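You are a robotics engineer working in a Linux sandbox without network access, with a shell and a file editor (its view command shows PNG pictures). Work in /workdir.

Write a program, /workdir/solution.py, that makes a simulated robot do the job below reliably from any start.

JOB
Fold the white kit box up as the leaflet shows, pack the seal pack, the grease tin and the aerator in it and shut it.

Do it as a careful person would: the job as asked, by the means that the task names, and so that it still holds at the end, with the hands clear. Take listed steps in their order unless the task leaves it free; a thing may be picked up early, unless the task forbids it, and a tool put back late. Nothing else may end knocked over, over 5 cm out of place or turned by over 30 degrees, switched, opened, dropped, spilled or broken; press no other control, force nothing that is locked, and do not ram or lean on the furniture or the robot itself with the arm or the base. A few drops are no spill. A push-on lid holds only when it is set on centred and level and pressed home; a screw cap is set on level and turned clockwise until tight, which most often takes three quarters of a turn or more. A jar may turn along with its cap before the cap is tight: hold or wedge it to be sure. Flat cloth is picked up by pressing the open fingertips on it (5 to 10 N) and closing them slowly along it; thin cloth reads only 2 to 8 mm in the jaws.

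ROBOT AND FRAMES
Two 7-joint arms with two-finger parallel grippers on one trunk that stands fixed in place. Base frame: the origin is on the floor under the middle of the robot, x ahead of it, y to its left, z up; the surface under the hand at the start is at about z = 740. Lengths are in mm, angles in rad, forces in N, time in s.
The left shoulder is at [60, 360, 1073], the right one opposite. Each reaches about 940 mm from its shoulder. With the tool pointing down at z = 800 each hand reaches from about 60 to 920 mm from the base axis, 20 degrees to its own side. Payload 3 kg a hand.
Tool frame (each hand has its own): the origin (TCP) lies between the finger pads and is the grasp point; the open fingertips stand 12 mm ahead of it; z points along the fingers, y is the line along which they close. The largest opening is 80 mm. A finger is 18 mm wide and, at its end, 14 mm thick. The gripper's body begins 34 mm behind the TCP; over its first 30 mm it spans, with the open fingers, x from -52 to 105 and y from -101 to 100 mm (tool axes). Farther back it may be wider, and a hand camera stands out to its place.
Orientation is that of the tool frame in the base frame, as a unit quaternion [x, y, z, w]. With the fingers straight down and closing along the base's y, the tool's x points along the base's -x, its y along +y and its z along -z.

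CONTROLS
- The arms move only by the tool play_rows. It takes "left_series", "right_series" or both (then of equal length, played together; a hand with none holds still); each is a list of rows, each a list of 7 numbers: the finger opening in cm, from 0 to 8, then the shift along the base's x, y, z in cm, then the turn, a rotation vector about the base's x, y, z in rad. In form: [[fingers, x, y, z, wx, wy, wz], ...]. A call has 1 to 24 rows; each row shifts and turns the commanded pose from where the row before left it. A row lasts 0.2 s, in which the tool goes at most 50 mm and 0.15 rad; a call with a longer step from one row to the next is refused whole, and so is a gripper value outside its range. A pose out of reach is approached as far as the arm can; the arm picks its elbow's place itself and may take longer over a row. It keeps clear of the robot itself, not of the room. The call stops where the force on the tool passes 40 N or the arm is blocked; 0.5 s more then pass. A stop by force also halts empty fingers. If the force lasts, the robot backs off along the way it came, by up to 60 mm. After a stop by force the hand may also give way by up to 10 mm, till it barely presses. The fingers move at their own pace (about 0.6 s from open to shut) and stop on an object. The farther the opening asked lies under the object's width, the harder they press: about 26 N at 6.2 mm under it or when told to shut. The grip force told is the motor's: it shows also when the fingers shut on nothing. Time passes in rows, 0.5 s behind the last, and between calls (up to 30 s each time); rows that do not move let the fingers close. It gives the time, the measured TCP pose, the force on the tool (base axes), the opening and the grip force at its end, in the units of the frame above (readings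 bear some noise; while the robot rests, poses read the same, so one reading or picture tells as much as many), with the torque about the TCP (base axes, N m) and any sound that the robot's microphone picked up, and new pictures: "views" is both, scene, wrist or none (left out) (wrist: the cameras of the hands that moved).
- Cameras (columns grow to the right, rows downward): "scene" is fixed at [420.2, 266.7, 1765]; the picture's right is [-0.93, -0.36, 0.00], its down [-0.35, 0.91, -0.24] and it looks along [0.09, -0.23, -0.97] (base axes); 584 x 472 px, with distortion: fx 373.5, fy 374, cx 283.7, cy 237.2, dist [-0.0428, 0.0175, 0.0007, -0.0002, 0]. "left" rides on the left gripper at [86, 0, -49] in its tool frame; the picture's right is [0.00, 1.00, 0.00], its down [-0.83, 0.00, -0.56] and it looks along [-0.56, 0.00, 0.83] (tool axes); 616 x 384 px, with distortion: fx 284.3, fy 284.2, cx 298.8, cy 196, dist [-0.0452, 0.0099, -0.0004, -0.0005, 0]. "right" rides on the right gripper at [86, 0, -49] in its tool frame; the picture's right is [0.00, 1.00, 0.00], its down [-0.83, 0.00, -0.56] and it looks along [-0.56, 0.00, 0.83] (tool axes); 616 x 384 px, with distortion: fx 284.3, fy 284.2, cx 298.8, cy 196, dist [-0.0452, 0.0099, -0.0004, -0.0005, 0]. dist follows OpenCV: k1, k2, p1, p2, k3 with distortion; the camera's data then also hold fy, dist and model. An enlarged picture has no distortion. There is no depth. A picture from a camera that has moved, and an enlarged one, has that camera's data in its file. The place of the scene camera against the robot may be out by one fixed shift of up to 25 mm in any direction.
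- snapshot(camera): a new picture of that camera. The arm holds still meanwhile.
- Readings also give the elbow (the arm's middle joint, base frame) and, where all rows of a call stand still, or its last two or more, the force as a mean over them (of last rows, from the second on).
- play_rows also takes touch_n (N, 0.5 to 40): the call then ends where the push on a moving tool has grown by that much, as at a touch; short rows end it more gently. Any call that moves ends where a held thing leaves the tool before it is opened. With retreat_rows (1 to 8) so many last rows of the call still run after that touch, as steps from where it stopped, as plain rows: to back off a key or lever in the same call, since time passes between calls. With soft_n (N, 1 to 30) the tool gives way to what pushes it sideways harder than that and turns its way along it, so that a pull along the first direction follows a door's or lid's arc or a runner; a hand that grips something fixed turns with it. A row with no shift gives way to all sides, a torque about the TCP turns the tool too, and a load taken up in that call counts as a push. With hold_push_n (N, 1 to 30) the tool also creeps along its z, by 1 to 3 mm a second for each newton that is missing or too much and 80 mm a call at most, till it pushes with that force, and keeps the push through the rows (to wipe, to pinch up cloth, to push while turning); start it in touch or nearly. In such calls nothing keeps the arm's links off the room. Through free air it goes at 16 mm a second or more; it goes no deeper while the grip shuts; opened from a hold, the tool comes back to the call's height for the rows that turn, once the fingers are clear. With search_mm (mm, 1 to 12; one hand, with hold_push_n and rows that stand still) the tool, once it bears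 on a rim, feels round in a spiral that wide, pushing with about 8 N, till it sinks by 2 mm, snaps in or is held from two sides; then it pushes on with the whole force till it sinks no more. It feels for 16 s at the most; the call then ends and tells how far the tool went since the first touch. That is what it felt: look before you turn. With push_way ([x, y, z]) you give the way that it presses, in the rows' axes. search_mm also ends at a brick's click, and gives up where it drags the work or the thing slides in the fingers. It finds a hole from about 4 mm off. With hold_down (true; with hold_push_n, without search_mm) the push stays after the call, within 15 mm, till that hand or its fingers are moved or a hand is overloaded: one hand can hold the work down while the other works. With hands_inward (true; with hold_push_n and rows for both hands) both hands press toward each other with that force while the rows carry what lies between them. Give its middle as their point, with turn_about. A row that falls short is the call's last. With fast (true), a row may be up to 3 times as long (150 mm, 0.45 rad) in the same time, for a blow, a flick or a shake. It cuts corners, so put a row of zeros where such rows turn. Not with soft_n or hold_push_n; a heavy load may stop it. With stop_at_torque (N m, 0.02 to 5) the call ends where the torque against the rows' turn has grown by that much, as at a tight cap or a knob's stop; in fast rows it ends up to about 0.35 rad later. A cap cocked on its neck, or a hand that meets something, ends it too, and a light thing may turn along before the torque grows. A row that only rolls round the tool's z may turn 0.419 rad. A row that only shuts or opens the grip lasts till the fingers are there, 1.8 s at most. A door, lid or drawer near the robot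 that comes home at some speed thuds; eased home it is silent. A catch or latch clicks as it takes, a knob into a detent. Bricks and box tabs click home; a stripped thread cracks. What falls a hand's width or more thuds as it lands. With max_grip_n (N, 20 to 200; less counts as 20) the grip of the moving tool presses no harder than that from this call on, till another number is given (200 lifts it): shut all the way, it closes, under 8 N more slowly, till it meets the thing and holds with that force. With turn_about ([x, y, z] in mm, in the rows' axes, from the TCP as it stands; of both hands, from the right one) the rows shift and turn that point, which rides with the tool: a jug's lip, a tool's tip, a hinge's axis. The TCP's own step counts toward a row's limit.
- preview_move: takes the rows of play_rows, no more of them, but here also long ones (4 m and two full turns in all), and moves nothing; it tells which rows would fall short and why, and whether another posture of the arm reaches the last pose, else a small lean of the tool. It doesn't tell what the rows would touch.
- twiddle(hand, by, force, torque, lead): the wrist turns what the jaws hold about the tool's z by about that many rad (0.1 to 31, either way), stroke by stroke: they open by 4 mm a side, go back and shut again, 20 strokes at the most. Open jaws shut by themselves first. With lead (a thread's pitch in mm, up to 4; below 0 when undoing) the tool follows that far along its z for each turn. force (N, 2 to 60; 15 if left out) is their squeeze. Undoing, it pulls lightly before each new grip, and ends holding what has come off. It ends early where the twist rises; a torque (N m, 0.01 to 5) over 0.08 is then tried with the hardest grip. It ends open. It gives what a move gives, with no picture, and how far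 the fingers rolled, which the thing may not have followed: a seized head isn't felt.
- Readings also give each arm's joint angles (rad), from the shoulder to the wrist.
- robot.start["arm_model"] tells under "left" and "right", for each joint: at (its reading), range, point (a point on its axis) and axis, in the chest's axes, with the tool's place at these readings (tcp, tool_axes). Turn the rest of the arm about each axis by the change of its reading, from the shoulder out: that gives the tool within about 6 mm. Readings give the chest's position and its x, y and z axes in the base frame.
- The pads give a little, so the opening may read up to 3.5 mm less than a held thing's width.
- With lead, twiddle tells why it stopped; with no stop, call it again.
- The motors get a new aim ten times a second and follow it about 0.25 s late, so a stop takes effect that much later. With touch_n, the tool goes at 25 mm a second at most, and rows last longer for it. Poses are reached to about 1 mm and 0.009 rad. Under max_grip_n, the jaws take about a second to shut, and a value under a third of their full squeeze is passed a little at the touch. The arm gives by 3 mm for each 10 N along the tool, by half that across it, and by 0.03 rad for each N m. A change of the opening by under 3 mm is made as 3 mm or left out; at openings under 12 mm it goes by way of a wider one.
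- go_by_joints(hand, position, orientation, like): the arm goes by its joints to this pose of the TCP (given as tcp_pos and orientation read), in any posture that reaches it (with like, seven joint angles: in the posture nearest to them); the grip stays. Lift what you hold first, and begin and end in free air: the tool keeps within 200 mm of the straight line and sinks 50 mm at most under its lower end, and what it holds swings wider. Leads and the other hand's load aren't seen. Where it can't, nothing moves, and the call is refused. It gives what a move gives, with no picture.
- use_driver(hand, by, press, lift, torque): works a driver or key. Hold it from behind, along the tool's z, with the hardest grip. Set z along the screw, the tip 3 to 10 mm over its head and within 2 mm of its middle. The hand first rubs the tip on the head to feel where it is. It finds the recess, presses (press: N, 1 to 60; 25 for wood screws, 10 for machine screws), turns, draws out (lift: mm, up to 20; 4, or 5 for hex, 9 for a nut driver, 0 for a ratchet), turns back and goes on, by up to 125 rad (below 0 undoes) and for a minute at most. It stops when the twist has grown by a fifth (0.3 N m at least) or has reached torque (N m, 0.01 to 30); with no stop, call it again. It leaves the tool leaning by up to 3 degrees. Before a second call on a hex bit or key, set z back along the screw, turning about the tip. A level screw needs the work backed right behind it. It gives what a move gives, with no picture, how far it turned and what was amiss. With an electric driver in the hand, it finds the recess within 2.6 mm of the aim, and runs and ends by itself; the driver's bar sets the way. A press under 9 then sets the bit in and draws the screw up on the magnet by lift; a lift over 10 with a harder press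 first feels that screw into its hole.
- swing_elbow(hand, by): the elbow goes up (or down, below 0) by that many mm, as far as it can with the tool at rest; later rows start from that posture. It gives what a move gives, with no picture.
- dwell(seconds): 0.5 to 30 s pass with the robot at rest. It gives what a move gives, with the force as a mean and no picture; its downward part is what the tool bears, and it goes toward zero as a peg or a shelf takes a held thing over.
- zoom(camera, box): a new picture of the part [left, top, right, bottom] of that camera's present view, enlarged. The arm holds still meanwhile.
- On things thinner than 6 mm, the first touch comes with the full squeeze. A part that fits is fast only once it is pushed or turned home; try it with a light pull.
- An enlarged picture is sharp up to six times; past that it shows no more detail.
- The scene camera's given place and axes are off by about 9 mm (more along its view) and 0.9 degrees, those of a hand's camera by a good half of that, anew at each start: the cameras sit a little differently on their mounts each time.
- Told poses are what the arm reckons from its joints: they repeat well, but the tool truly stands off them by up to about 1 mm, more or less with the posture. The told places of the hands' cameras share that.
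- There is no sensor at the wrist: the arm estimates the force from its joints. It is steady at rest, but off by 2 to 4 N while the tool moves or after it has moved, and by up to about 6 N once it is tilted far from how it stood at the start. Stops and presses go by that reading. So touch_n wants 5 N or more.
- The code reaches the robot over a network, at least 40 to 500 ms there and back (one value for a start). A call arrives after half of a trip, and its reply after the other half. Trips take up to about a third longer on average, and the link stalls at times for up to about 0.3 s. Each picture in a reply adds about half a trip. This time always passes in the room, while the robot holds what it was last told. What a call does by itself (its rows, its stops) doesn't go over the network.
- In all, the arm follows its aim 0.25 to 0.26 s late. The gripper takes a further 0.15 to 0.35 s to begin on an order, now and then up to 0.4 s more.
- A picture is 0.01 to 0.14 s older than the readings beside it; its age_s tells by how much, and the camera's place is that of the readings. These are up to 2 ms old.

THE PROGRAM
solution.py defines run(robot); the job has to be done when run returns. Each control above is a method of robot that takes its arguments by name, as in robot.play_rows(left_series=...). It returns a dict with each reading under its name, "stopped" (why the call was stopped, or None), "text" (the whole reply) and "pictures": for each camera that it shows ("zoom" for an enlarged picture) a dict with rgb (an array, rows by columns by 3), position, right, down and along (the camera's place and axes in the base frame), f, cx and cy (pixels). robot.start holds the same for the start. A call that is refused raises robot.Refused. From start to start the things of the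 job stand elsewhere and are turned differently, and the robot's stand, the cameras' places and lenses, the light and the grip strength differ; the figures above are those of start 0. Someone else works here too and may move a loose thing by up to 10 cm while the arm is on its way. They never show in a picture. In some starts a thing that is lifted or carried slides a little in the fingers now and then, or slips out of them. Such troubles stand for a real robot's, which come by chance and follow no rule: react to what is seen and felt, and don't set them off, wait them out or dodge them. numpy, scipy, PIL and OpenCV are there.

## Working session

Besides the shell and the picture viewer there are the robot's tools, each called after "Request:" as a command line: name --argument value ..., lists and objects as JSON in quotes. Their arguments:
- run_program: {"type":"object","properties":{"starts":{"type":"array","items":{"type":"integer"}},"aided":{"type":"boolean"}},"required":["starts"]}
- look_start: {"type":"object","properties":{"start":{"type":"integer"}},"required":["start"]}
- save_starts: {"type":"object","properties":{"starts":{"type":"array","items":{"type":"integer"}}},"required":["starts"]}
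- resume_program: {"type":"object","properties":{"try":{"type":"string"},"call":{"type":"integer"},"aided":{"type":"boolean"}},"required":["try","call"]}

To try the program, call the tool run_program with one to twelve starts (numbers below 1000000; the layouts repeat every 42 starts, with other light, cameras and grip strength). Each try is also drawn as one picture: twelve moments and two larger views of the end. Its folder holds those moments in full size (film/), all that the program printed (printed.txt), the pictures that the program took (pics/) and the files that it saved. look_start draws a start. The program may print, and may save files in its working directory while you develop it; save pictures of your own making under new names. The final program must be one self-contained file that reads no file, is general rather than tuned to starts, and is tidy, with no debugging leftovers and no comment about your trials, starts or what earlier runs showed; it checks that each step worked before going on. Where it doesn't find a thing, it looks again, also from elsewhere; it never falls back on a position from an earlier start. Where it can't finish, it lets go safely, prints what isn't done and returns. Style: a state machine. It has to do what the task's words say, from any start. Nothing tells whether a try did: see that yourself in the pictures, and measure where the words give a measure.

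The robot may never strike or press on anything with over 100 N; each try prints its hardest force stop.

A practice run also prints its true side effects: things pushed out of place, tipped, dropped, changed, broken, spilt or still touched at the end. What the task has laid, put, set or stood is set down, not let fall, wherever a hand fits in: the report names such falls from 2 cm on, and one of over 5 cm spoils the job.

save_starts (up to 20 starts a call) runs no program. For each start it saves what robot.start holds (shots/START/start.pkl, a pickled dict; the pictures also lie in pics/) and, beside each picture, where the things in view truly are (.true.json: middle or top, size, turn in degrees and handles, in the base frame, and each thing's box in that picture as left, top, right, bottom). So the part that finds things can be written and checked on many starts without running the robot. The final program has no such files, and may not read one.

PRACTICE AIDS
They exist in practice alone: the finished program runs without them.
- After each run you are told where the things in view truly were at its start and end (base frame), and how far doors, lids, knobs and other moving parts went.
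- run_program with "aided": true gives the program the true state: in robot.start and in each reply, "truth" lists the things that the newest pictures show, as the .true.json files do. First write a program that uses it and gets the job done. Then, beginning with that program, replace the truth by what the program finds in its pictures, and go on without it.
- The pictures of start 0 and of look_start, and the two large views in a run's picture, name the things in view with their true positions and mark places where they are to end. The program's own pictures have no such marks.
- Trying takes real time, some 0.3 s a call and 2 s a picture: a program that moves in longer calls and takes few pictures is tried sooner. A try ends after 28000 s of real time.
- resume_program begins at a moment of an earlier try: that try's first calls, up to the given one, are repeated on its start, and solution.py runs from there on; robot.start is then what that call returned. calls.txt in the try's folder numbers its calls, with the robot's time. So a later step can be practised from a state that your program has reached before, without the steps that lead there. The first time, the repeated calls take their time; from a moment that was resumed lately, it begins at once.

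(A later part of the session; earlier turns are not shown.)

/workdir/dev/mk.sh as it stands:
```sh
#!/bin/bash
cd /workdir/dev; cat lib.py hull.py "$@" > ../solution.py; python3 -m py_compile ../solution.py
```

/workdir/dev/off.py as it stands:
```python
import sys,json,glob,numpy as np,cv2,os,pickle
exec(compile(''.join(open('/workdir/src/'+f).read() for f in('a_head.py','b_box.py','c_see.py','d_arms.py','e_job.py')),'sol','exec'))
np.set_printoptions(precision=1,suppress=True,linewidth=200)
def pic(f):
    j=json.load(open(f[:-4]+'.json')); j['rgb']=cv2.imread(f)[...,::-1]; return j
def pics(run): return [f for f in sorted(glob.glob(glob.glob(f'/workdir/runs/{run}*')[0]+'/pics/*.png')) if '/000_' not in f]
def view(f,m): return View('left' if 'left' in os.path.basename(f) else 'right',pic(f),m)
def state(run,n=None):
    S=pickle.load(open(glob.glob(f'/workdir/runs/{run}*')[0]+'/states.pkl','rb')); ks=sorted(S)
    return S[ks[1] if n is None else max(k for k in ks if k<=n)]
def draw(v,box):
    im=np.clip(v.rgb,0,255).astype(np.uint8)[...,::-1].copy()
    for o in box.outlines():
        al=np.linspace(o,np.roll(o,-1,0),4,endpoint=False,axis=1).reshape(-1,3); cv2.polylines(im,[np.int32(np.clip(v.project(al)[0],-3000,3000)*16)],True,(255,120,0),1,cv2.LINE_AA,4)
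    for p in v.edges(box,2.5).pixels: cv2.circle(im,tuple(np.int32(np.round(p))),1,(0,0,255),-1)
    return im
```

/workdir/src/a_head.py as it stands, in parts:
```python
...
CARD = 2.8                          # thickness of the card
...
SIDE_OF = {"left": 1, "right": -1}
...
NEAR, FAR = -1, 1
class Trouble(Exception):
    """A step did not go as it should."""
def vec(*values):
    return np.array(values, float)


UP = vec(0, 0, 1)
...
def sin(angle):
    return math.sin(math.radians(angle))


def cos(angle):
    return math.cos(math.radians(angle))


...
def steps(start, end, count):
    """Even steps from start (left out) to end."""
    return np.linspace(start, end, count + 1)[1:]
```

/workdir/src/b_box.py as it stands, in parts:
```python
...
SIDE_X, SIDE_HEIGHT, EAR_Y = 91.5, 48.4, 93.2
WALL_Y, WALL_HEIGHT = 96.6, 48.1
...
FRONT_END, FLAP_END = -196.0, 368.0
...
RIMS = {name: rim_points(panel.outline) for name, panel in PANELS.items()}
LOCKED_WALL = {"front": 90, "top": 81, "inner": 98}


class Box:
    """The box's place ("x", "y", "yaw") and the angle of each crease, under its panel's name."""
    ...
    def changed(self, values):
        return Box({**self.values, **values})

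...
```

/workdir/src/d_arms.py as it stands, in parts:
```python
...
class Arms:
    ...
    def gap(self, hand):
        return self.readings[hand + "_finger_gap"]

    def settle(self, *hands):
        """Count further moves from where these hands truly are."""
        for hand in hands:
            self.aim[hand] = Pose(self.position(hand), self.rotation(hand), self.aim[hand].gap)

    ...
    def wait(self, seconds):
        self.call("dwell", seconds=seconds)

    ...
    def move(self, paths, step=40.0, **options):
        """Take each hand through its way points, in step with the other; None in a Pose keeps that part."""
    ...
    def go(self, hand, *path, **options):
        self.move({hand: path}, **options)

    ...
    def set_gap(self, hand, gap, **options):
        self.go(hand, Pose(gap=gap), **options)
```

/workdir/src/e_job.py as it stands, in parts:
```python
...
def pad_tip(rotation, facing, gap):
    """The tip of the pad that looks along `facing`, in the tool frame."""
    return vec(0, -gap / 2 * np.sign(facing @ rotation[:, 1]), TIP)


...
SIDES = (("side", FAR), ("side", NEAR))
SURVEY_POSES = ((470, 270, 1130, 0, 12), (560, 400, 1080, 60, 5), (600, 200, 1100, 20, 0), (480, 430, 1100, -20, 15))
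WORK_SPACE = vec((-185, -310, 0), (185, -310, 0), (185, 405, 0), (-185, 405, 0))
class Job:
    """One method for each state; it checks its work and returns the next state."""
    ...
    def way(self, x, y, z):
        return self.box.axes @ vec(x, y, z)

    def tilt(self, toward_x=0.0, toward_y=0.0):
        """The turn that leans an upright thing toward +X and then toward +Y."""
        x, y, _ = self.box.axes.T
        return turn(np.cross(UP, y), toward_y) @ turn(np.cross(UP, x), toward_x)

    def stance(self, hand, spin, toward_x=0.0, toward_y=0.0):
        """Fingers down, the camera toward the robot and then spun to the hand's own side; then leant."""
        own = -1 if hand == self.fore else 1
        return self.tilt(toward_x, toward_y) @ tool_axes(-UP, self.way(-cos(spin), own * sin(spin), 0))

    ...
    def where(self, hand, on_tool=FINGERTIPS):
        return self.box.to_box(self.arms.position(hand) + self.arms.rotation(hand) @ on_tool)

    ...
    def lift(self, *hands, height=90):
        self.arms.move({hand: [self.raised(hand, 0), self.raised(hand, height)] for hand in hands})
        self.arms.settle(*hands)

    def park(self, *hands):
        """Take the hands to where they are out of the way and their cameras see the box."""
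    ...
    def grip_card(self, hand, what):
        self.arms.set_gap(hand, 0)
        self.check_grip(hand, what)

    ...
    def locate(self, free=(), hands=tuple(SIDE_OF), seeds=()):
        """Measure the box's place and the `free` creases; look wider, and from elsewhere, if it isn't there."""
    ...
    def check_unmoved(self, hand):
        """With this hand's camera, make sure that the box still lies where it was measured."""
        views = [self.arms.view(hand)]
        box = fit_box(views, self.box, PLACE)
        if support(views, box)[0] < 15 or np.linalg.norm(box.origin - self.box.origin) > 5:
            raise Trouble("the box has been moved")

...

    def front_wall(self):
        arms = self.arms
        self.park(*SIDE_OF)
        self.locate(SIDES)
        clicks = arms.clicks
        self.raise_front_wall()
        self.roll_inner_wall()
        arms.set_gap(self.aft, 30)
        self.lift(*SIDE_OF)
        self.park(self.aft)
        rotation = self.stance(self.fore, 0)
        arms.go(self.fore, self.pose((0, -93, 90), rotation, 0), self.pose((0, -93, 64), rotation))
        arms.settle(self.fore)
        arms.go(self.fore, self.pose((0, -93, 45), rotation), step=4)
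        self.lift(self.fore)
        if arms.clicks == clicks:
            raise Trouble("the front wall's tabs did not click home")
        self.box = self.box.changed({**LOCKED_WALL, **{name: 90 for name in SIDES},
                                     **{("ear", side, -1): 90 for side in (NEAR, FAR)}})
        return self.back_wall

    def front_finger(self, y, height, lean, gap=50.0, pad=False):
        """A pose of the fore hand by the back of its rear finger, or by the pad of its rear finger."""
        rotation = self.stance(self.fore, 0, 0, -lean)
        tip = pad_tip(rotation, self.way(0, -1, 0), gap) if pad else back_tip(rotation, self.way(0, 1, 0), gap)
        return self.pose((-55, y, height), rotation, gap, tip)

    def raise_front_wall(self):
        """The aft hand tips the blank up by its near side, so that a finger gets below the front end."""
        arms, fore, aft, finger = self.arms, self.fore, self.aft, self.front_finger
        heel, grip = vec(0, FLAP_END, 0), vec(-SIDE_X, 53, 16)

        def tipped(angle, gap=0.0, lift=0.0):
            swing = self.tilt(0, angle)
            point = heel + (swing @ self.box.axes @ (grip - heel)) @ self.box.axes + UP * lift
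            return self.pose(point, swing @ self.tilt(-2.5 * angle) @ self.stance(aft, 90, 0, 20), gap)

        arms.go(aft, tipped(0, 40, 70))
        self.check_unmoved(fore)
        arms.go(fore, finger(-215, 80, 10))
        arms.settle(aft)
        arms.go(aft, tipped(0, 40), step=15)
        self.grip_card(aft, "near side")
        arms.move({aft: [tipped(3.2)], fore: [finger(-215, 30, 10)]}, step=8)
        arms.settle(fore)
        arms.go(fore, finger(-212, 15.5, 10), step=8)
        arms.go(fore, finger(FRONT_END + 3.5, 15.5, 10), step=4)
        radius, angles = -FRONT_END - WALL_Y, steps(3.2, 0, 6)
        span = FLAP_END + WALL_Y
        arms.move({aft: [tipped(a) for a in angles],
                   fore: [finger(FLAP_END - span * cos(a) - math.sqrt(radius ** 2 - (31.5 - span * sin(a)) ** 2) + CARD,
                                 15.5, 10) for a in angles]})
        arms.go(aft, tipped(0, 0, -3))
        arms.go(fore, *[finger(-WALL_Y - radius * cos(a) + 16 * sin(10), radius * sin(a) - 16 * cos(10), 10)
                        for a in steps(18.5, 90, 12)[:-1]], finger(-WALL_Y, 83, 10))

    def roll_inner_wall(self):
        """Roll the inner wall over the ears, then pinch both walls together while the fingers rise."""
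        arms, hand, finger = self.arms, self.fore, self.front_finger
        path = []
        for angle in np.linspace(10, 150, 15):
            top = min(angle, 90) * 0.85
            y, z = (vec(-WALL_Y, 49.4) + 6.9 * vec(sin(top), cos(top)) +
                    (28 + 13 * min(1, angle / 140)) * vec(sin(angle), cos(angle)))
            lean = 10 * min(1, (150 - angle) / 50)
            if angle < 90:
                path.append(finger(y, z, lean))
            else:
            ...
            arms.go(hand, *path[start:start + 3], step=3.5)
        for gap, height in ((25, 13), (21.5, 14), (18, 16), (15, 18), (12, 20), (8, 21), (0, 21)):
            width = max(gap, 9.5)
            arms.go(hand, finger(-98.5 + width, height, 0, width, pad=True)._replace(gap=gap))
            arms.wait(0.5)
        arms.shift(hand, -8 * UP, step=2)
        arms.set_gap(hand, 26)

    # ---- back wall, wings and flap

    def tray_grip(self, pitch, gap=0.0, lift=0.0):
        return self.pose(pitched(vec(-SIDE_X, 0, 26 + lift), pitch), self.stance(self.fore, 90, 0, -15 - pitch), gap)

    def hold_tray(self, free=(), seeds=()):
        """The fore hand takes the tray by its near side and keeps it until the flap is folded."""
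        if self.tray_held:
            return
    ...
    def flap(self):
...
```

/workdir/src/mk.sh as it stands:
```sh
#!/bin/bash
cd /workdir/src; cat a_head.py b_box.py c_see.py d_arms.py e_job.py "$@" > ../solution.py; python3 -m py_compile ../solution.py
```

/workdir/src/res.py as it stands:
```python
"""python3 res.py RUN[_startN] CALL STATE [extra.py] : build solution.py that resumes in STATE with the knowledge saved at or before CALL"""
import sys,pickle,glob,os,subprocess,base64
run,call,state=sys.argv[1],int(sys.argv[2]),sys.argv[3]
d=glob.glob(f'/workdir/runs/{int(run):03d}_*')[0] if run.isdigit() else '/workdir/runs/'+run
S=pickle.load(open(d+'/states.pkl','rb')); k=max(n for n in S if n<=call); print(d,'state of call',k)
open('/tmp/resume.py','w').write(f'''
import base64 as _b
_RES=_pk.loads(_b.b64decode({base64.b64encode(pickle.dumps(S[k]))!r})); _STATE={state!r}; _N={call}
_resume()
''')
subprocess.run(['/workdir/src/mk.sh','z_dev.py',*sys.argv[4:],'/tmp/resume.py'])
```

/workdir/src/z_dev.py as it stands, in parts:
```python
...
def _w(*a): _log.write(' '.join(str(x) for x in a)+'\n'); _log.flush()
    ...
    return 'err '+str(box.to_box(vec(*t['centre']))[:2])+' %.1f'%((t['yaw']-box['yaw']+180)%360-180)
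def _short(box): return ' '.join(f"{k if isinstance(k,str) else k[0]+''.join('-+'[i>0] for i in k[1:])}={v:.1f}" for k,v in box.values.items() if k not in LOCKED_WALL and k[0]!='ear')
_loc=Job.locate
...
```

```bash
cd /workdir; cat runs/073_start27/log.txt | cut -c1-160
```

```text
142  F[-2 5 1]g29.6 A[1 -2 -0]g2.8  box@596,82,742/179/0 pack@629,480,750/107/0 tin@866,223,750/174/0 aerator@651,-441,749/-177/0 rfe=90 rbe=80 iw=58 rs=90 fw=9
143  F[-2 5 2]g29.6 A[-1 -3 3]g2.8   
144  F[-2 5 -1]g29.6 A[-0 -4 4]g2.8  iw=60  
145  F[-2 4 -0]g29.6 A[0 -4 4]g2.8   
146  F[-3 8 0]g26.4 A[1 -4 3]g2.8  iw=63  
147  F[-3 8 0]g26.4 A[1 -5 2]g2.8   
148  F[-0 8 -0]g24.8 A[1 -6 3]g2.8  iw=65 wt=95  
149  F[-0 8 -0]g24.6 A[2 -6 2]g2.8   
150  F[-2 10 3]g21.6 A[1 -7 2]g2.8  iw=75 wt=88  
151  F[-2 10 3]g21.6 A[1 -7 2]g2.8   
152  F[-1 6 2]g18.4 A[1 -6 1]g2.8  iw=86 wt=81  
153  F[-1 7 3]g18.4 A[1 -6 2]g2.8   
154  F[-1 3 5]g10.4 A[1 -4 2]g2.8  iw=108 wt=70 ls=88  
155  F[-1 4 5]g10.0 A[1 -4 2]g2.8   
156  F[-1 3 8]g9.4 A[1 -3 3]g2.8  wt=72  
157  F[-1 3 8]g9.4 A[1 -4 3]g2.8   
158  F[-1 5 8]g9.6 A[2 -5 2]g2.8  iw=105 wt=76  
159  F[-1 5 8]g9.6 A[1 -4 3]g2.8   
160  F[1 5 8]g10.4 A[-0 -3 4]g2.8  iw=101 wt=79   !heard: click, click
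161  F[-2 4 9]g10.4 A[1 -3 2]g2.8   
162  F[-2 3 8]g11.2 A[1 -3 2]g2.8   
163  F[-2 3 8]g11.2 A[0 -3 4]g2.8   
164  F[-3 5 10]g12.2 A[1 -4 2]g2.8   
165  F[-3 5 9]g12.2 A[1 -3 3]g2.8   
166  F[-1 1 0]g29.8 A[0 -1 4]g2.8   
167  F[1 2 -1]g29.8 A[1 0 3]g2.8   
168  F[0 2 -1]g29.8 A[-0 1 4]g2.8   
12 [-54.7 -94.4  11.5]
169  F[-5 2 7]g29.8 A[-0 -0 4]g2.8  iw=99  
170  F[-5 2 7]g29.8 A[0 -1 3]g2.8   
2 [-54.1 -94.    4.5]
171  F[-5 2 15]g29.8 A[-0 -0 4]g2.8  iw=96 wt=83  
172  F[-5 2 14]g29.8 A[1 -1 2]g2.8  iw=94 wt=85  
-2 [-54.  -93.4   3.9]
173  F[-7 2 22]g29.8 A[0 -1 4]g2.8  iw=90 wt=89  
174  F[-7 3 22]g29.8 A[1 -1 4]g2.8   
-5 [-54.  -93.1   3.2]
175  F[-9 2 27]g29.8 A[1 -1 2]g2.8   
176  F[-9 2 27]g29.8 A[1 -1 4]g2.8   
-7 [-53.9 -92.9   3.2]
177 lift:696 F[-0 1 -1]g29.8 A[1 0 3]g2.8   
## The box is folded, packed and shut.
```

```bash
cd /workdir; python3 - <<'EOF'
p='src/e_job.py'; s=open(p).read()
a=s.index('    def front_wall(self):'); b=s.index('    def front_finger(')
s=s[:a]+'''    def front_wall(self):
        arms = self.arms
        self.park(*SIDE_OF)
        self.locate(SIDES, seeds=FRONT_STAGES)
        arms.go(self.aft, self.side_grip(0, 40, 70))
        self.check_unmoved(self.fore)
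        arms.go(self.fore, self.front_finger(-215, 110, 10))
        arms.settle(self.aft)
        arms.go(self.aft, self.side_grip(0, 40), step=15)
        self.grip_card(self.aft, "near side")
        if self.box["top"] + self.box["inner"] < 60:
            self.raise_front_wall()
            self.roll_inner_wall(10)
        elif self.box["front"] < 80:
            self.catch_front_wall()
            self.roll_inner_wall(110)
        else:
            arms.go(self.aft, self.side_grip(0, 0, -3))
            arms.go(self.fore, *[self.front_finger(-70, height, 0, pad=True) for height in (80, 14)], step=15)
        if not any(self.lock_inner_wall() for _ in range(3)):
            raise Trouble("the front wall's tabs did not click home")
        self.box = self.box.changed({name: 90 for name in ("front", "top", "inner", *SIDES, *FRONT_EARS)})
        arms.set_gap(self.aft, 30)
        self.lift(*SIDE_OF)
        return self.back_wall

    def side_grip(self, angle, gap=0.0, lift=0.0):
        """The aft hand's pose on the near side when the blank is tipped up about the end of its flap."""
        heel, grip, swing = vec(0, FLAP_END, 0), vec(-SIDE_X, 53, 16), self.tilt(0, angle)
        point = heel + (swing @ self.box.axes @ (grip - heel)) @ self.box.axes + UP * lift
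        return self.pose(point, swing @ self.tilt(-2.5 * angle) @ self.stance(self.aft, 90, 0, 20), gap)

'''+s[b:]
a=s.index('    def raise_front_wall(self):'); b=s.index('    # ---- back wall, wings and flap')
s=s[:a]+'''    def raise_front_wall(self):
        """The aft hand tips the blank up by its near side, so that a finger gets below the front end."""
        arms, fore, aft, finger = self.arms, self.fore, self.aft, self.front_finger
        arms.move({aft: [self.side_grip(3.2)], fore: [finger(-215, 30, 10)]}, step=10)
        arms.settle(fore)
        arms.go(fore, finger(-212, 15.5, 10), step=8)
        arms.go(fore, finger(FRONT_END + 3.5, 15.5, 10), step=4)
        radius, angles = -FRONT_END - WALL_Y, steps(3.2, 0, 6)
        span = FLAP_END + WALL_Y
        arms.move({aft: [self.side_grip(a) for a in angles],
                   fore: [finger(FLAP_END - span * cos(a) - math.sqrt(radius ** 2 - (31.5 - span * sin(a)) ** 2) + CARD,
                                 15.5, 10) for a in angles]})
        arms.go(aft, self.side_grip(0, 0, -3))
        arms.go(fore, *[finger(-WALL_Y - radius * cos(a) + 16 * sin(10), radius * sin(a) - 16 * cos(10), 10)
                        for a in steps(18.5, 90, 12)[:-1]], finger(-WALL_Y, 83, 10))

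    def catch_front_wall(self):
        """Push a curled front wall upright with the front finger, while the rear one passes over it."""
        def at(y, height, lean, gap):
            rotation = self.stance(self.fore, 0, 0, -lean)
            return self.pose((-55, y, height), rotation, gap, pad_tip(rotation, self.way(0, 1, 0), gap))

        self.arms.go(self.aft, self.side_grip(0, 0, -3))
        self.arms.go(self.fore, at(-175, 80, 25, 80), at(-165, 28, 25, 80), step=15)
        self.arms.go(self.fore, at(-130, 32, 25, 80), at(-98.5, 38, 25, 80), step=5)
        self.arms.go(self.fore, at(-98.5, 38, 25, 42), at(-98.5, 32, 10, 42), step=3)

    def roll_inner_wall(self, start):
        """Roll the inner wall over the ears, first with the back of the rear finger and then with its pad."""
        finger, path = self.front_finger, []
        for angle in range(start, 151, 10):
            top = min(angle, 90) * 0.85
            y, z = (vec(-WALL_Y, 49.4) + 6.9 * vec(sin(top), cos(top)) +
                    (28 + 13 * min(1, angle / 140)) * vec(sin(angle), cos(angle)))
            lean = 10 * min(1, (150 - angle) / 50)
            if angle < 90:
                path.append(finger(y, z, lean))
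            else:
                y -= 7 * (angle == 90)
                path.append(finger(y, z, lean, min(50, y + 98 + (150 - angle) / 4), pad=True))
        for first in range(0, len(path), 3):
            self.arms.go(self.fore, *path[first:first + 3], step=3.5)

    def lock_inner_wall(self):
        """Pinch both walls together and tell whether the tabs clicked. Rolling the hand shears the walls:
        first the tabs up and over the floor, then down into their slots. The palm presses them home."""
        arms, hand, clicks = self.arms, self.fore, self.arms.clicks

        def pinch(gap, lean, height):
            width = max(gap, 9.5 + 35 * sin(lean))
            pose = self.front_finger(-98.5 + width - 35 * sin(lean), height, -lean, width, pad=True)
            arms.go(hand, pose._replace(gap=gap), step=3)
            arms.wait(0.5)

        for stage in ((29, 10, 14), (25, 10, 14), (21.5, 8, 14.5), (18, 6, 15), (14, 3, 15.5), (2, 0, 16.5)):
            pinch(*stage)
        if arms.gap(hand) < 6:
            raise Trouble("the front wall is not between the fingers")
        if arms.gap(hand) > 11.5:
            return False
        for stage in ((2, 0, 14.5), (2, 4, 13), (2, 8, 12)):
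            pinch(*stage)
        arms.set_gap(hand, 30)
        arms.go(hand, *[self.pose((-55, -93.5, height), self.stance(hand, 0)) for height in (12, -6)], step=3)
        arms.wait(1)
        home = arms.clicks > clicks or self.where(hand)[2] < 3.5
        arms.go(hand, self.pose((-55, -93.5, 14), self.stance(hand, 0)), step=10)
        return home

'''+s[b:]
s=s.replace('''SURVEY_POSES =''','''FRONT_EARS = (("ear", FAR, -1), ("ear", NEAR, -1))
FRONT_STAGES = [dict(zip(("front", "top", "inner"), angles))
                for angles in ((0, 0, 0), (20, 4, 4), (45, 8, 6), (51, 30, 12), (51, 56, 35), (51, 56, 60), (90, 70, 108))]
SURVEY_POSES =''')
open(p,'w').write(s)
p='src/b_box.py'; s=open(p).read()
s=s.replace('''LOCKED_WALL = {"front": 90, "top": 81, "inner": 98}
''','')
open(p,'w').write(s)
p='src/z_dev.py'; s=open(p).read()
s=s.replace("if k not in LOCKED_WALL and k[0]!='ear'","if k[0]!='ear' and not (k in('front','top','inner') and v in(0,90))")
open(p,'w').write(s)
EOF
python3 lg.py 68 -s tuck_wings | awk '/== 068_start(5|12|25)$/{p=1} /== 068_start(22|17|27)$/{p=0} p' | cut -c1-190 | grep -v let_go | head -80
```

```text
== 068_start12
>> tuck_wings at 345 clock 616.1
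346 park<tuck_wings:704 F[0 0 0]g79.6 A[1 0 0]
= LOCATE x=545.4 y=84.2 yaw=178.2 side+=90.0 side-=90.0 back=42.9 lid=6.3 wing+=57.9 wing-=60.0 flap=55.0 sup 293 0.61 err [-0.3 3.2] -0.2
349 tuck_wings:1336 F[-1 1 1]g79.6 A[1 0 0]
350 tuck_wings:1337 F[0 -1 1]g0.0 A[1 1 0]
352 tuck_wings:1339 F[0 0 3]g0.0 A[2 1 1]
353 tuck_wings:1341 F[-2 1 10]g0.0 A[2 0 1]
354 tuck_wings:1342 F[0 1 1]g0.0 A[2 0 -1] box@543,112,741/178/0 pack@542,77,753/88/0 tin@581,146,753/30/0 aerator@504,155,752/-152/0 iw=96 wt=83 lid=29 lw=49 lbe=88
355 tuck_wings:1342 F[0 1 0]g0.0 A[0 0 -1] lid=31
356 tuck_wings:1344 F[0 1 0] A[2 0 0] bw=79 rbe=89
357 tuck_wings:1348 F[-12 0 2]g77.2 A[16 -1 -2] box@543,115,742/-180/0 pack@543,80,753/90/0 tin@580,150,753/32/0 aerator@503,158,753/-150/0 rw=100 lid=33 lw=88 bw=76
358 tuck_wings:1352 F[-12 -2 1]g77.6 A[13 2 0] tin@580,153,753/33/0 rw=106 lid=53 bw=72
359 tuck_wings:1352 F[-11 1 8]g78.2 A[11 1 7] lid=58 lw=91 bw=77 ls=92 lbe=114 rbe=100
360 tuck_wings:1352 F[-1 -2 -2]g79.0 A[5 0 1] box@548,124,742/180/0 pack@547,89,753/90/0 tin@585,159,753/31/0 aerator@508,167,752/-151/0 rw=95 lw=87 bw=82 ls=90 lbe=89 rbe=89 STOP stopped in
## tuck_wings: stopped in row 6 (right hand): the force on the tool passed its limit at 51 N (the readings are from after the stop); the commanded pose is now the measured one
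>> tuck_wings at 367 clock 655.9
368 park<tuck_wings:704 F[-1 0 1] A[0 -2 0]
369 park<tuck_wings:706 F[0 1 0] A[0 -1 -1]
372 locate<tuck_wings:725 F[0 1 1] A[-2 1 0]
375 locate<tuck_wings:725 F[3 0 0] A[-1 1 1]
## tuck_wings: the box was not found
>> tuck_wings at 384 clock 688.0
385 park<tuck_wings:704 F[1 2 1] A[-1 0 0]
388 locate<tuck_wings:725 F[1 -1 0] A[0 -1 1]
391 locate<tuck_wings:725 F[0 -1 -1] A[-1 -1 -1]
## tuck_wings: the box was not found
## Not done: tuck_wings, tuck_flap, inspect

== 068_start5
>> tuck_wings at 329 clock 705.7
330 park<tuck_wings:704 F[1 -1 1] A[1 1 1]
= LOCATE x=620.8 y=80.3 yaw=173.2 side+=90.0 side-=90.0 back=35.8 lid=14.2 wing+=55.0 wing-=60.0 flap=55.0 sup 245 0.49 err [-1.7 1.6] -0.2
333 tuck_wings:1336 F[0 0 0] A[0 2 0]
334 tuck_wings:1337 F[1 -1 0]g0.0 A[0 0 0]
336 tuck_wings:1339 F[0 -1 0]g0.0 A[1 1 0]
337 tuck_wings:1341 F[-4 -1 12]g0.0 A[0 1 -1]
338 tuck_wings:1342 F[-2 -2 12]g0.0 A[0 2 0] box@619,84,741/172/0 pack@616,53,753/83/0 tin@660,117,753/-52/0 aerator@585,131,752/68/0 lw=54 lid=34 lbe=89
339 tuck_wings:1342 F[-1 -2 11]g0.0 A[0 1 -1]
340 tuck_wings:1344 F[0 2 1]g79.7 A[0 0 0] rbe=89 bw=84
341 tuck_wings:1348 F[-11 -1 1]g78.4 A[11 2 0] rw=100 bw=81 lw=93 lid=36
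342 tuck_wings:1352 F[-9 0 4]g78.7 A[10 2 -2] box@622,86,742/174/0 pack@620,55,753/85/0 tin@662,121,753/-50/0 rw=102 bw=85 lw=98 lid=46
343 tuck_wings:1352 F[-9 1 2]g78.7 A[8 1 1] lid=57
344 tuck_wings:1352 F[-8 0 1]g78.8 A[7 2 1] box@621,83,742/175/0 pack@620,52,753/86/0 rw=104 lid=69
345 tuck_wings:1354 F[1 1 0]g79.7 A[1 0 0] rw=88 lw=87
== 068_start25
>> tuck_wings at 351 clock 675.4
352 park<tuck_wings:704 F[-2 2 -1]g79.8 A[0 -1 0]g79.8
= LOCATE x=557.5 y=82.2 yaw=177.2 side+=90.0 side-=90.0 back=25.8 lid=19.6 wing+=61.6 wing-=60.0 flap=55.0 sup 273 0.63 err [-0.3 2.3] 0.8
355 tuck_wings:1336 F[-2 1 -1]g79.8 A[1 0 0]g79.8
356 tuck_wings:1337 F[-3 1 -2]g0.0 A[1 0 0]g79.8
358 tuck_wings:1339 F[-3 -1 -1]g0.0 A[1 0 1]g79.8
359 tuck_wings:1341 F[-5 0 14]g0.0 A[1 -1 0]g79.8
360 tuck_wings:1342 F[-3 -1 0]g10.1 A[2 1 0]g79.8 box@559,98,742/178/0 pack@558,62,753/-93/0 tin@597,135,753/136/0 aerator@522,142,752/163/0 lid=31 lw=58 STOP stopped in row 10 (left hand): 
## tuck_wings: stopped in row 10 (left hand): the force on the tool passed its limit at 40 N (the readings are from after the stop); the commanded pose is now the measured one
>> tuck_wings at 367 clock 701.9
368 park<tuck_wings:704 F[-2 0 0]g79.5 A[0 2 -1]g79.8 bw=32 rbe=83
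= LOCATE x=560.5 y=99.7 yaw=178.4 side+=90.0 side-=90.0 back=45.8 lid=0.7 wing+=61.6 wing-=60.0 flap=55.0 sup 352 0.64 err [-0.4 1.7] 0.6
371 tuck_wings:1336 F[-3 1 -3]g79.5 A[1 1 2]g79.8
372 tuck_wings:1337 F[-1 0 0]g0.0 A[2 1 2]g79.8
374 tuck_wings:1339 F[-3 1 1]g0.0 A[2 0 0]g79.8
375 tuck_wings:1341 F[-1 2 10]g0.0 A[2 0 0]g79.8
376 tuck_wings:1342 F[-2 0 -2]g0.0 A[1 3 1]g79.8 box@557,125,741/179/0 pack@557,89,753/-93/0 tin@596,161,753/137/0 aerator@519,168,752/163/0 iw=96 wt=84 lid=31 lw=51 lbe=88
377 tuck_wings:1342 F[-2 0 -1]g0.0 A[1 2 1]g79.8 lid=33
378 tuck_wings:1344 F[-4 2 0]g80.1 A[1 2 1]g79.8 bw=78 rbe=89
379 tuck_wings:1348 F[-18 1 1]g78.4 A[14 2 -2]g80.1 box@561,128,742/179/0 pack@560,92,753/-93/0 tin@599,163,753/137/0 aerator@522,170,753/163/0 rw=97 lw=94 bw=76
380 tuck_wings:1352 F[-14 0 5]g79.0 A[11 2 1]g80.1 tin@597,166,753/138/0 rw=103 lid=54 bw=72
381 tuck_wings:1352 F[-14 2 9]g79.0 A[7 2 9]g80.1 aerator@519,171,752/165/0 rw=107 lid=58 rs=92 lw=96 bw=78 ls=92 lbe=116 rbe=115
382 tuck_wings:1352 F[-9 0 0]g79.2 A[7 -1 1]g80.1 box@563,137,742/179/0 pack@562,99,753/-93/0 tin@601,171,753/137/0 aerator@523,177,753/164/0 rw=94 lw=88 bw=82 lbe=89 rbe=89 STOP stopped in 
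## tuck_wings: stopped in row 6 (right hand): the force on the tool passed its limit at 46 N (the readings are from after the stop); the commanded pose is now the measured one
>> tuck_wings at 389 clock 751.5
390 park<tuck_wings:704 F[-2 0 0]g80.1 A[-1 -1 0]g79.8
391 park<tuck_wings:706 F[-2 0 0]g80.1 A[-1 -1 0]g79.8
394 locate<tuck_wings:725 F[-4 2 0]g80.1 A[0 0 0]g79.8
397 locate<tuck_wings:725 F[-2 0 -1]g80.1 A[1 0 -1]g79.8
## tuck_wings: the box was not found
## Not done: tuck_wings, tuck_flap, inspect
```

```bash
cd /workdir; cat > /tmp/x1.py <<'EOF'

def exp(s):
    a=s.arms; fore,aft=s.fore,s.aft; self=s
    s.box=s.box.changed(dict(x=557.5,y=81.2,yaw=177.8))
    def lid_finger(point, lean=45.0):
        rotation = self.stance(aft, 90, 15, lean)
        return self.pose(point, rotation, 80, pad_tip(rotation, self.way(1, 0, 0), 80))
    def wall(height,gap):
        return s.pose((0,-93.2,height),s.stance(fore,0,0,-15),gap)
    s.park(*SIDE_OF)
    a.go(aft, lid_finger((48, 310, 280), 20), lid_finger((48, 300, 150)), lid_finger((48, 255, 115)))
    a.go(fore,wall(130,34)); a.go(fore,wall(70,34)); a.settle(fore); a.go(fore,wall(34,34),step=10); a.set_gap(fore,0)
    ims=[]
    for p in [(48,240,117),(48,220,120),(48,200,123),(48,185,125),(48,170,133),(48,155,142),(48,140,150),(48,118,156)]:
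        try: a.go(aft,lid_finger(p),step=10)
        except Trouble: break
        finally: ims.append(a.robot.snapshot(camera=fore)['pictures'][fore]['rgb'][::2,::2]); a.call('snapshot',camera='scene')
    cv2.imwrite('m.png',np.vstack([np.hstack((ims+ims[:1]*8)[i:i+4]) for i in (0,4)])[...,::-1])
Job.exp=exp
EOF
cd src; python3 res.py 068_start25 351 exp /tmp/x1.py
```

```text
/workdir/runs/068_start25 state of call 351
```

Request:
resume_program --try "068_start25" --call 351 --aided true

```text
start 25: the program ran to its end; ended at 705 s after 30 calls; force stops 0; side effects: kit box front is still touched; kit box inner is still touched; kit box lid is still touched; picture: runs/074_start25/film.png
truly, at the start (base frame, mm): white kit box middle [597.0, 86.0, 741.0], turned -180.0 degrees; seal pack middle [417.0, 246.0, 750.0], turned -106.0 degrees; white kit box inside top [597.0, 85.0, 743.0], turned -180.0 degrees; grease tin middle [734.0, 342.0, 750.0], turned 153.0 degrees; aerator middle [498.0, -433.0, 749.0], turned 150.0 degrees; white kit box right lid wing middle [493.0, -154.0, 741.0], turned to 0.0 degrees (shut 90.0, open 0.0); white kit box lid middle [599.0, -150.0, 741.0], turned to 0.0 degrees (shut 90.0, open 0.0); white kit box lid flap middle [599.0, -261.0, 741.0], turned to 0.0 degrees (shut 90.0, open 0.0); white kit box right back ear middle [482.0, -35.0, 741.0], turned to 0.0 degrees (shut 90.0, open 0.0); white kit box back wall middle [598.0, -35.0, 741.0], turned to -0.0 degrees (shut 90.0, open 0.0); white kit box inner wall middle [595.0, 261.0, 741.0], turned to 0.0 degrees (shut 90.0, open 0.0); white kit box wall top middle [596.0, 234.0, 741.0], turned to -0.0 degrees (shut 90.0, open 0.0); white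 kit box front wall middle [596.0, 207.0, 741.0], turned to -0.0 degrees (shut 90.0, open 0.0); white kit box right front ear middle [480.0, 208.0, 741.0], turned to -0.0 degrees (shut 90.0, open 0.0); white kit box left lid wing middle [704.0, -152.0, 741.0], turned to 0.0 degrees (shut 90.0, open 0.0); white kit box left front ear middle [711.0, 210.0, 741.0], turned to -0.0 degrees (shut 90.0, open 0.0)
truly, at the end (base frame, mm): white kit box middle [556.0, 76.0, 763.0], turned 177.0 degrees; seal pack middle [554.0, 44.0, 783.0], turned -94.0 degrees; white kit box inside top [556.0, 75.0, 765.0], turned 177.0 degrees; grease tin middle [594.0, 115.0, 766.0], turned 136.0 degrees; aerator middle [518.0, 123.0, 764.0], turned 163.0 degrees; white kit box wall top middle [560.0, 178.0, 789.0], turned to 87.3 degrees (shut 90.0, open 0.0); white kit box inner wall middle [560.0, 170.0, 767.0], turned to 93.2 degrees (shut 90.0, open 0.0); white kit box front wall middle [560.0, 176.0, 765.0], turned to 89.5 degrees (shut 90.0, open 0.0); white kit box left lid wing middle [648.0, -16.0, 924.0], turned to 60.2 degrees (shut 90.0, open 0.0); white kit box lid middle [551.0, -28.0, 922.0], turned to 22.5 degrees (shut 90.0, open 0.0); white kit box left back ear middle [617.0, -13.0, 808.0], turned to 86.9 degrees (shut 90.0, open 0.0); white kit box back wall middle [551.0, -26.0, 808.0], turned to 57.7 degrees (shut 90.0, open 0.0); white kit box left side middle [648.0, 77.0, 787.0], turned to 89.0 degrees (shut 90.0, open 0.0); white kit box lid flap middle [552.0, -7.0, 1024.0], turned to 54.3 degrees (shut 90.0, open 0.0); white kit box right lid wing middle [455.0, -8.0, 924.0], turned to 59.7 degrees (shut 90.0, open 0.0); leaflet middle [924.0, -75.0, 873.0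], turned -89.0 degrees
truly, parts that move: white kit box right lid wing turns from 90 (shut) to 0 (open) degrees: 0 at the start, -0.4 to 102.8 on the way, 59.7 at the end; white kit box lid turns from 90 (shut) to 0 (open) degrees: 0 at the start, -1.6 to 41.6 on the way, 22.5 at the end; white kit box lid flap turns from 90 (shut) to 0 (open) degrees: 0 at the start, -10.1 to 94.1 on the way, 54.3 at the end; white kit box right back ear turns from 90 (shut) to 0 (open) degrees: 0 at the start, -13.2 to 134.9 on the way, 85.1 at the end; white kit box back wall turns from 90 (shut) to 0 (open) degrees: -0 at the start, -2.8 to 85.2 on the way, 57.7 at the end; white kit box inner wall turns from 90 (shut) to 0 (open) degrees: 0 at the start, 0 to 108.9 on the way, 93.2 at the end; white kit box wall top turns from 90 (shut) to 0 (open) degrees: -0 at the start, -0 to 96.9 on the way, 87.3 at the end; white kit box front wall turns from 90 (shut) to 0 (open) degrees: -0 at the start, -0 to 91.3 on the way, 89.5 at the end
```

```bash
cd /workdir; cat runs/074_start25/log.txt | cut -c1-200; ls runs/074_start25/pics
```

```text
352 park<exp:709 F[-4 1 -2]g79.8 A[-1 0 0]g79.8  box@557,80,741/178/0 pack@555,45,753/-94/0 tin@594,118,753/136/0 aerator@519,126,752/162/0 flap=54 lid=18 lw=60 rw=60 wt=81 bw=28 fw=90 iw=98 lbe=82 rb
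353 exp:1561 F[-3 1 -0]g79.8 A[1 1 2]g79.8  ls=89 rs=90  
354 exp:1562 F[-4 -1 -0]g34.4 A[1 1 1]g79.8  rfe=90  
355 exp:1562 F[-5 -1 1]g34.4 A[1 0 1]g79.8   
356 exp:1562 F[-2 0 0]g34.4 A[1 1 2]g79.8   
357 exp:1562 F[-0 1 -1]g9.0 A[2 1 2]g79.8  box@556,77,762/178/12 pack@555,44,780/-94/12 tin@594,116,765/136/12 aerator@519,123,763/163/12 wt=87 iw=93  
358 exp:1565 F[-1 1 -2]g9.0 A[1 1 -1]g79.8   
360 exp:1565 F[-1 1 -0]g9.0 A[-0 2 1]g79.8   
362 exp:1565 F[-2 0 0]g9.0 A[1 2 0]g79.8  lid=20  
364 exp:1565 F[-1 1 -0]g9.0 A[1 1 2]g79.8  bw=33 lbe=84  
366 exp:1565 F[-3 1 -1]g9.0 A[1 2 -1]g79.8  bw=39  
368 exp:1565 F[-2 -1 4]g9.0 A[1 1 -0]g79.8  bw=44 lbe=85  
370 exp:1565 F[-2 1 -0]g9.0 A[1 -0 0]g79.8  bw=48  
372 exp:1565 F[-3 2 -0]g9.0 A[1 2 -0]g79.8  pack@554,44,783/-94/13 lid=22 bw=58 lbe=87  
## The box is folded, packed and shut.
402_right.json
402_right.png
410_left.json
410_left.png
411_scene.json
411_scene.png
413_left.json
413_left.png
414_scene.json
414_scene.png
416_left.json
416_left.png
417_scene.json
417_scene.png
419_left.json
419_left.png
420_scene.json
420_scene.png
422_left.json
422_left.png
423_scene.json
423_scene.png
425_left.json
425_left.png
426_scene.json
426_scene.png
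428_left.json
428_left.png
429_scene.json
429_scene.png
431_left.json
431_left.png
432_scene.json
432_scene.png
```

```bash
cd /workdir; sed -i 's/s.stance(fore,0,0,-15)/s.stance(fore,0)/' /tmp/x1.py; cd src; python3 res.py 068_start25 351 exp /tmp/x1.py
```

```text
/workdir/runs/068_start25 state of call 351
```

Request:
resume_program --try "068_start25" --call 351 --aided true

```text
start 25: the program ran to its end; ended at 705 s after 30 calls; force stops 0; side effects: kit box front is still touched; kit box inner is still touched; kit box lid is still touched; picture: runs/075_start25/film.png
truly, at the start (base frame, mm): white kit box middle [597.0, 86.0, 741.0], turned -180.0 degrees; seal pack middle [417.0, 246.0, 750.0], turned -106.0 degrees; white kit box inside top [597.0, 85.0, 743.0], turned -180.0 degrees; grease tin middle [734.0, 342.0, 750.0], turned 153.0 degrees; aerator middle [498.0, -433.0, 749.0], turned 150.0 degrees; white kit box right lid wing middle [493.0, -154.0, 741.0], turned to 0.0 degrees (shut 90.0, open 0.0); white kit box lid middle [599.0, -150.0, 741.0], turned to 0.0 degrees (shut 90.0, open 0.0); white kit box lid flap middle [599.0, -261.0, 741.0], turned to 0.0 degrees (shut 90.0, open 0.0); white kit box right back ear middle [482.0, -35.0, 741.0], turned to 0.0 degrees (shut 90.0, open 0.0); white kit box back wall middle [598.0, -35.0, 741.0], turned to -0.0 degrees (shut 90.0, open 0.0); white kit box inner wall middle [595.0, 261.0, 741.0], turned to 0.0 degrees (shut 90.0, open 0.0); white kit box wall top middle [596.0, 234.0, 741.0], turned to -0.0 degrees (shut 90.0, open 0.0); white kit box front wall middle [596.0, 207.0, 741.0], turned to -0.0 degrees (shut 90.0, open 0.0); white kit box right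 front ear middle [480.0, 208.0, 741.0], turned to -0.0 degrees (shut 90.0, open 0.0); white kit box left lid wing middle [704.0, -152.0, 741.0], turned to 0.0 degrees (shut 90.0, open 0.0); white kit box left front ear middle [711.0, 210.0, 741.0], turned to -0.0 degrees (shut 90.0, open 0.0)
truly, at the end (base frame, mm): white kit box middle [557.0, 81.0, 742.0], turned 178.0 degrees; seal pack middle [555.0, 46.0, 753.0], turned -95.0 degrees; white kit box inside top [557.0, 79.0, 743.0], turned 178.0 degrees; grease tin middle [595.0, 119.0, 753.0], turned 136.0 degrees; aerator middle [518.0, 127.0, 753.0], turned 162.0 degrees; white kit box wall top middle [560.0, 174.0, 790.0], turned to 80.4 degrees (shut 90.0, open 0.0); white kit box inner wall middle [560.0, 171.0, 767.0], turned to 100.0 degrees (shut 90.0, open 0.0); white kit box front wall middle [560.0, 177.0, 766.0], turned to 89.6 degrees (shut 90.0, open 0.0); white kit box left lid wing middle [652.0, -20.0, 879.0], turned to 51.8 degrees (shut 90.0, open 0.0); white kit box lid middle [553.0, -31.0, 877.0], turned to 27.1 degrees (shut 90.0, open 0.0); white kit box lid flap middle [553.0, -10.0, 979.0], turned to 54.3 degrees (shut 90.0, open 0.0); white kit box left side middle [649.0, 77.0, 766.0], turned to 88.8 degrees (shut 90.0, open 0.0); white kit box left back ear middle [618.0, -16.0, 766.0], turned to 87.6 degrees (shut 90.0, open 0.0); white kit box back wall middle [553.0, -26.0, 764.0], turned to 65.7 degrees (shut 90.0, open 0.0); white kit box right lid wing middle [457.0, -11.0, 879.0], turned to 59.7 degrees (shut 90.0, open 0.0); leaflet middle [924.0, -75.0, 873.0], turned -89.0 degrees
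truly, parts that move: white kit box right lid wing turns from 90 (shut) to 0 (open) degrees: 0 at the start, 0 to 59.8 on the way, 59.7 at the end; white kit box lid turns from 90 (shut) to 0 (open) degrees: 0 at the start, 0 to 31.4 on the way, 27.1 at the end; white kit box lid flap turns from 90 (shut) to 0 (open) degrees: 0 at the start, 0 to 54.4 on the way, 54.3 at the end; white kit box right back ear turns from 90 (shut) to 0 (open) degrees: 0 at the start, 0 to 85.1 on the way, 85.1 at the end; white kit box back wall turns from 90 (shut) to 0 (open) degrees: -0 at the start, -0 to 65.7 on the way, 65.7 at the end; white kit box inner wall turns from 90 (shut) to 0 (open) degrees: 0 at the start, 0 to 100.1 on the way, 100 at the end; white kit box wall top turns from 90 (shut) to 0 (open) degrees: -0 at the start, -0 to 81.2 on the way, 80.4 at the end; white kit box front wall turns from 90 (shut) to 0 (open) degrees: -0 at the start, -0 to 90.5 on the way, 89.6 at the end
```

```bash
cd /workdir; cat runs/075_start25/log.txt | cut -c1-200
```

```text
352 park<exp:709 F[-3 2 -2]g79.8 A[-0 0 0]g79.8  box@557,80,741/178/0 pack@555,45,753/-94/0 tin@594,118,753/136/0 aerator@519,126,752/162/0 flap=54 lid=18 lw=60 rw=60 wt=81 bw=28 fw=90 iw=98 lbe=82 rb
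353 exp:1561 F[-2 1 1]g79.8 A[1 1 2]g79.8  ls=89 rs=90  
354 exp:1562 F[-4 0 0]g34.4 A[1 1 1]g79.8  rfe=90  
355 exp:1562 F[-5 -0 1]g34.4 A[2 0 1]g79.8   
356 exp:1562 F[-2 2 0]g34.4 A[2 0 0]g79.8   
357 exp:1562 F[-1 2 0]g9.0 A[2 -0 0]g79.8  iw=100  
358 exp:1565 F[-3 0 -2]g9.0 A[1 1 -0]g79.8  lid=26 lbe=80  
360 exp:1565 F[-3 1 -1]g9.0 A[1 2 1]g79.8  lid=23 lbe=83  
362 exp:1565 F[-4 -1 -1]g9.0 A[0 8 5]g80.1  lid=24 lw=57  
364 exp:1565 F[-4 -5 1]g9.0 A[-1 12 10]g80.1  box@558,84,742/178/0 pack@557,49,753/-94/0 tin@595,122,753/136/0 aerator@520,130,753/163/0 lid=30 lw=53  
366 exp:1565 F[-4 -5 0]g9.0 A[-1 15 12]g80.1  lid=29 lw=52 lbe=85  
368 exp:1565 F[-3 1 -2]g9.0 A[2 1 1]g79.8  box@555,81,742/177/0 pack@553,46,753/-95/0 tin@594,118,753/135/0 aerator@518,127,753/161/0 lbe=86  
370 exp:1565 F[-3 1 -3]g9.0 A[0 1 -0]g79.8   
372 exp:1565 F[-4 2 -2]g9.0 A[1 1 0]g79.8  lid=27  
## The box is folded, packed and shut.
```

```bash
cd /workdir; python3 lg.py 68 -s pack,flap,wings | awk '/== 068_start(17)$/{p=1} /== 068_start(22|5|12|25|27)$/{p=0} p' | grep -E '>>|LOCATE|##|bw=|lid=' | cut -c1-190 | tail -32; ls runs/068_start17/pics | grep png | tail -32 | tr '\n' ' '
```

```text
>> wings at 235 clock 490.2
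= LOCATE x=560.6 y=-84.5 yaw=358.9 side+=90.0 side-=90.0 back=44.1 lid=15.5 sup 76 0.44 err [1.3 0.5] 0.1
239 twist_wing<wings:1156 F[-1 -1 10]g3.1 A[1 1 0]g79.9 lid=20
= LOCATE x=560.6 y=-84.5 yaw=358.9 side+=90.0 side-=90.0 back=44.3 lid=15.6 wing+=60.7 sup 73 0.44 err [1.3 0.5] -0.9
251 grip_card<twist_wing:709 F[-2 0 9]g2.7 A[0 3 1]g2.4 bw=41
252 twist_wing<wings:1158 F[-2 -1 9]g3.1 A[-2 1 -1]g2.4 box@562,-83,741/-1/0 lw=103 lid=19
>> flap at 256 clock 553.5
257 measure_lid<flap:1132 F[-1 -1 7]g2.7 A[0 1 -1]g79.9 bw=39
= LOCATE x=560.6 y=-84.5 yaw=358.9 side+=90.0 side-=90.0 back=42.7 lid=16.1 wing+=60.6 wing-=60.0 sup 102 0.60 err [0.3 0.5] 0.1
262 flap:1180 F[1 1 5]g3.1 A[0 1 0]g2.7 lbe=85 bw=29 flap=92
264 flap:1183 F[1 -1 4]g3.1 A[0 1 0]g2.7 lid=21 bw=39 flap=54
>> pack at 270 clock 592.5
= LOCATE x=561.2 y=-89.2 yaw=358.8 side+=90.0 side-=90.0 back=65.3 lid=-14.0 wing+=60.6 wing-=60.0 flap=55.0 sup 237 0.44 err [-1.3 5.1] 0.2
>> pack at 295 clock 640.1
= LOCATE x=561.6 y=-88.8 yaw=358.8 side+=90.0 side-=90.0 back=51.0 lid=4.1 wing+=60.6 wing-=60.0 flap=55.0 sup 372 0.67 err [-1.7 4.8] 0.2
>> pack at 323 clock 696.1
= LOCATE x=561.8 y=-97.0 yaw=358.6 side+=90.0 side-=90.0 back=51.4 lid=1.5 wing+=60.6 wing-=60.0 flap=55.0 sup 253 0.43 err [-1.1 13.] 0.4
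>> pack at 347 clock 741.5
= LOCATE x=561.6 y=-91.1 yaw=358.9 side+=90.0 side-=90.0 back=55.7 lid=-2.4 wing+=60.6 wing-=60.0 flap=55.0 sup 308 0.58 err [-0.7 7.1] 0.1
354_right.png 357_left.png 359_left.png 361_left.png 372_left.png 376_left.png 377_right.png 379_left.png 380_right.png 383_right.png 385_right.png 387_right.png 398_right.png 401_left.png 402_right.png 404_left.png 405_right.png 408_left.png 409_right.png 411_left.png 412_right.png 416_right.png 426_left.png 427_right.png 429_left.png 430_right.png 433_right.png 444_left.png 445_right.png 447_left.png 448_right.png 451_right.png 
```

```bash
cd /workdir; cat > /tmp/a.py <<'EOF'
exec(open('/workdir/dev/off.py').read())
S=state('068_start17',347); m=S['mounts']
d='/workdir/runs/068_start17/pics/'
b=Box(S['box']).changed(dict(x=560.7,y=-84,yaw=359,back=39,lid=21))
ims=[draw(view(d+f,m),b) for f in ('376_left.png','377_right.png')]
cv2.imwrite('/tmp/o.png',np.hstack(ims))
EOF
python3 /tmp/a.py
```

```text
(no output)
```

View /tmp/o.png

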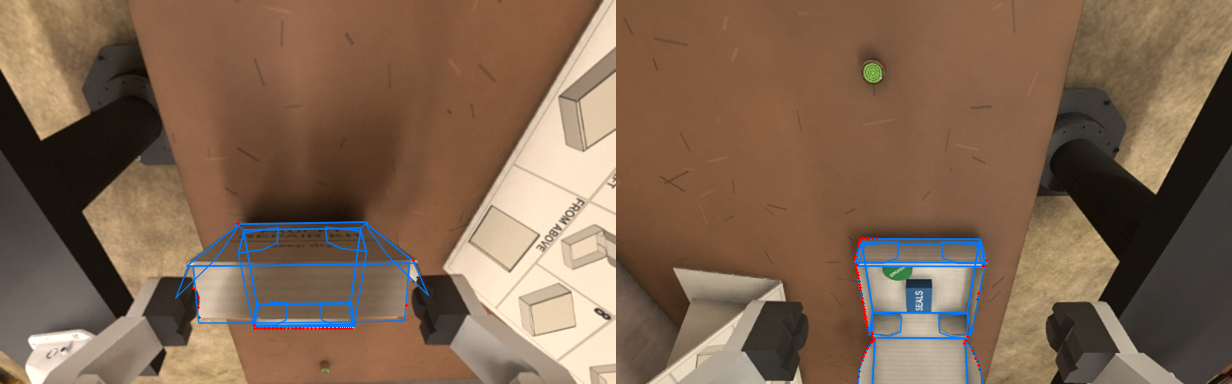

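```bash
cd /workdir; cat > /tmp/x1.py <<'EOF'

def exp(s):
    a=s.arms; fore,aft=s.fore,s.aft
    s.park(*SIDE_OF)
    for f,g in (((20,-80,270,15),(20,240,310,15)),((-40,-130,270,10),(-60,190,300,5))):
        a.move({h:[s.pose(p[:3],s.stance(h,0,p[3]),80)] for h,p in ((fore,f),(aft,g))})
        a.view(fore); a.view(aft)
    _w({n:t.get('now',t.get('centre')) for n,t in _T.items() if n in('white kit box','white kit box lid','white kit box back wall','white kit box lid flap')},_T['white kit box']['yaw'])
Job.exp=exp
EOF
cd src; python3 res.py 068_start17 347 exp /tmp/x1.py
```

```text
/workdir/runs/068_start17 state of call 347
```

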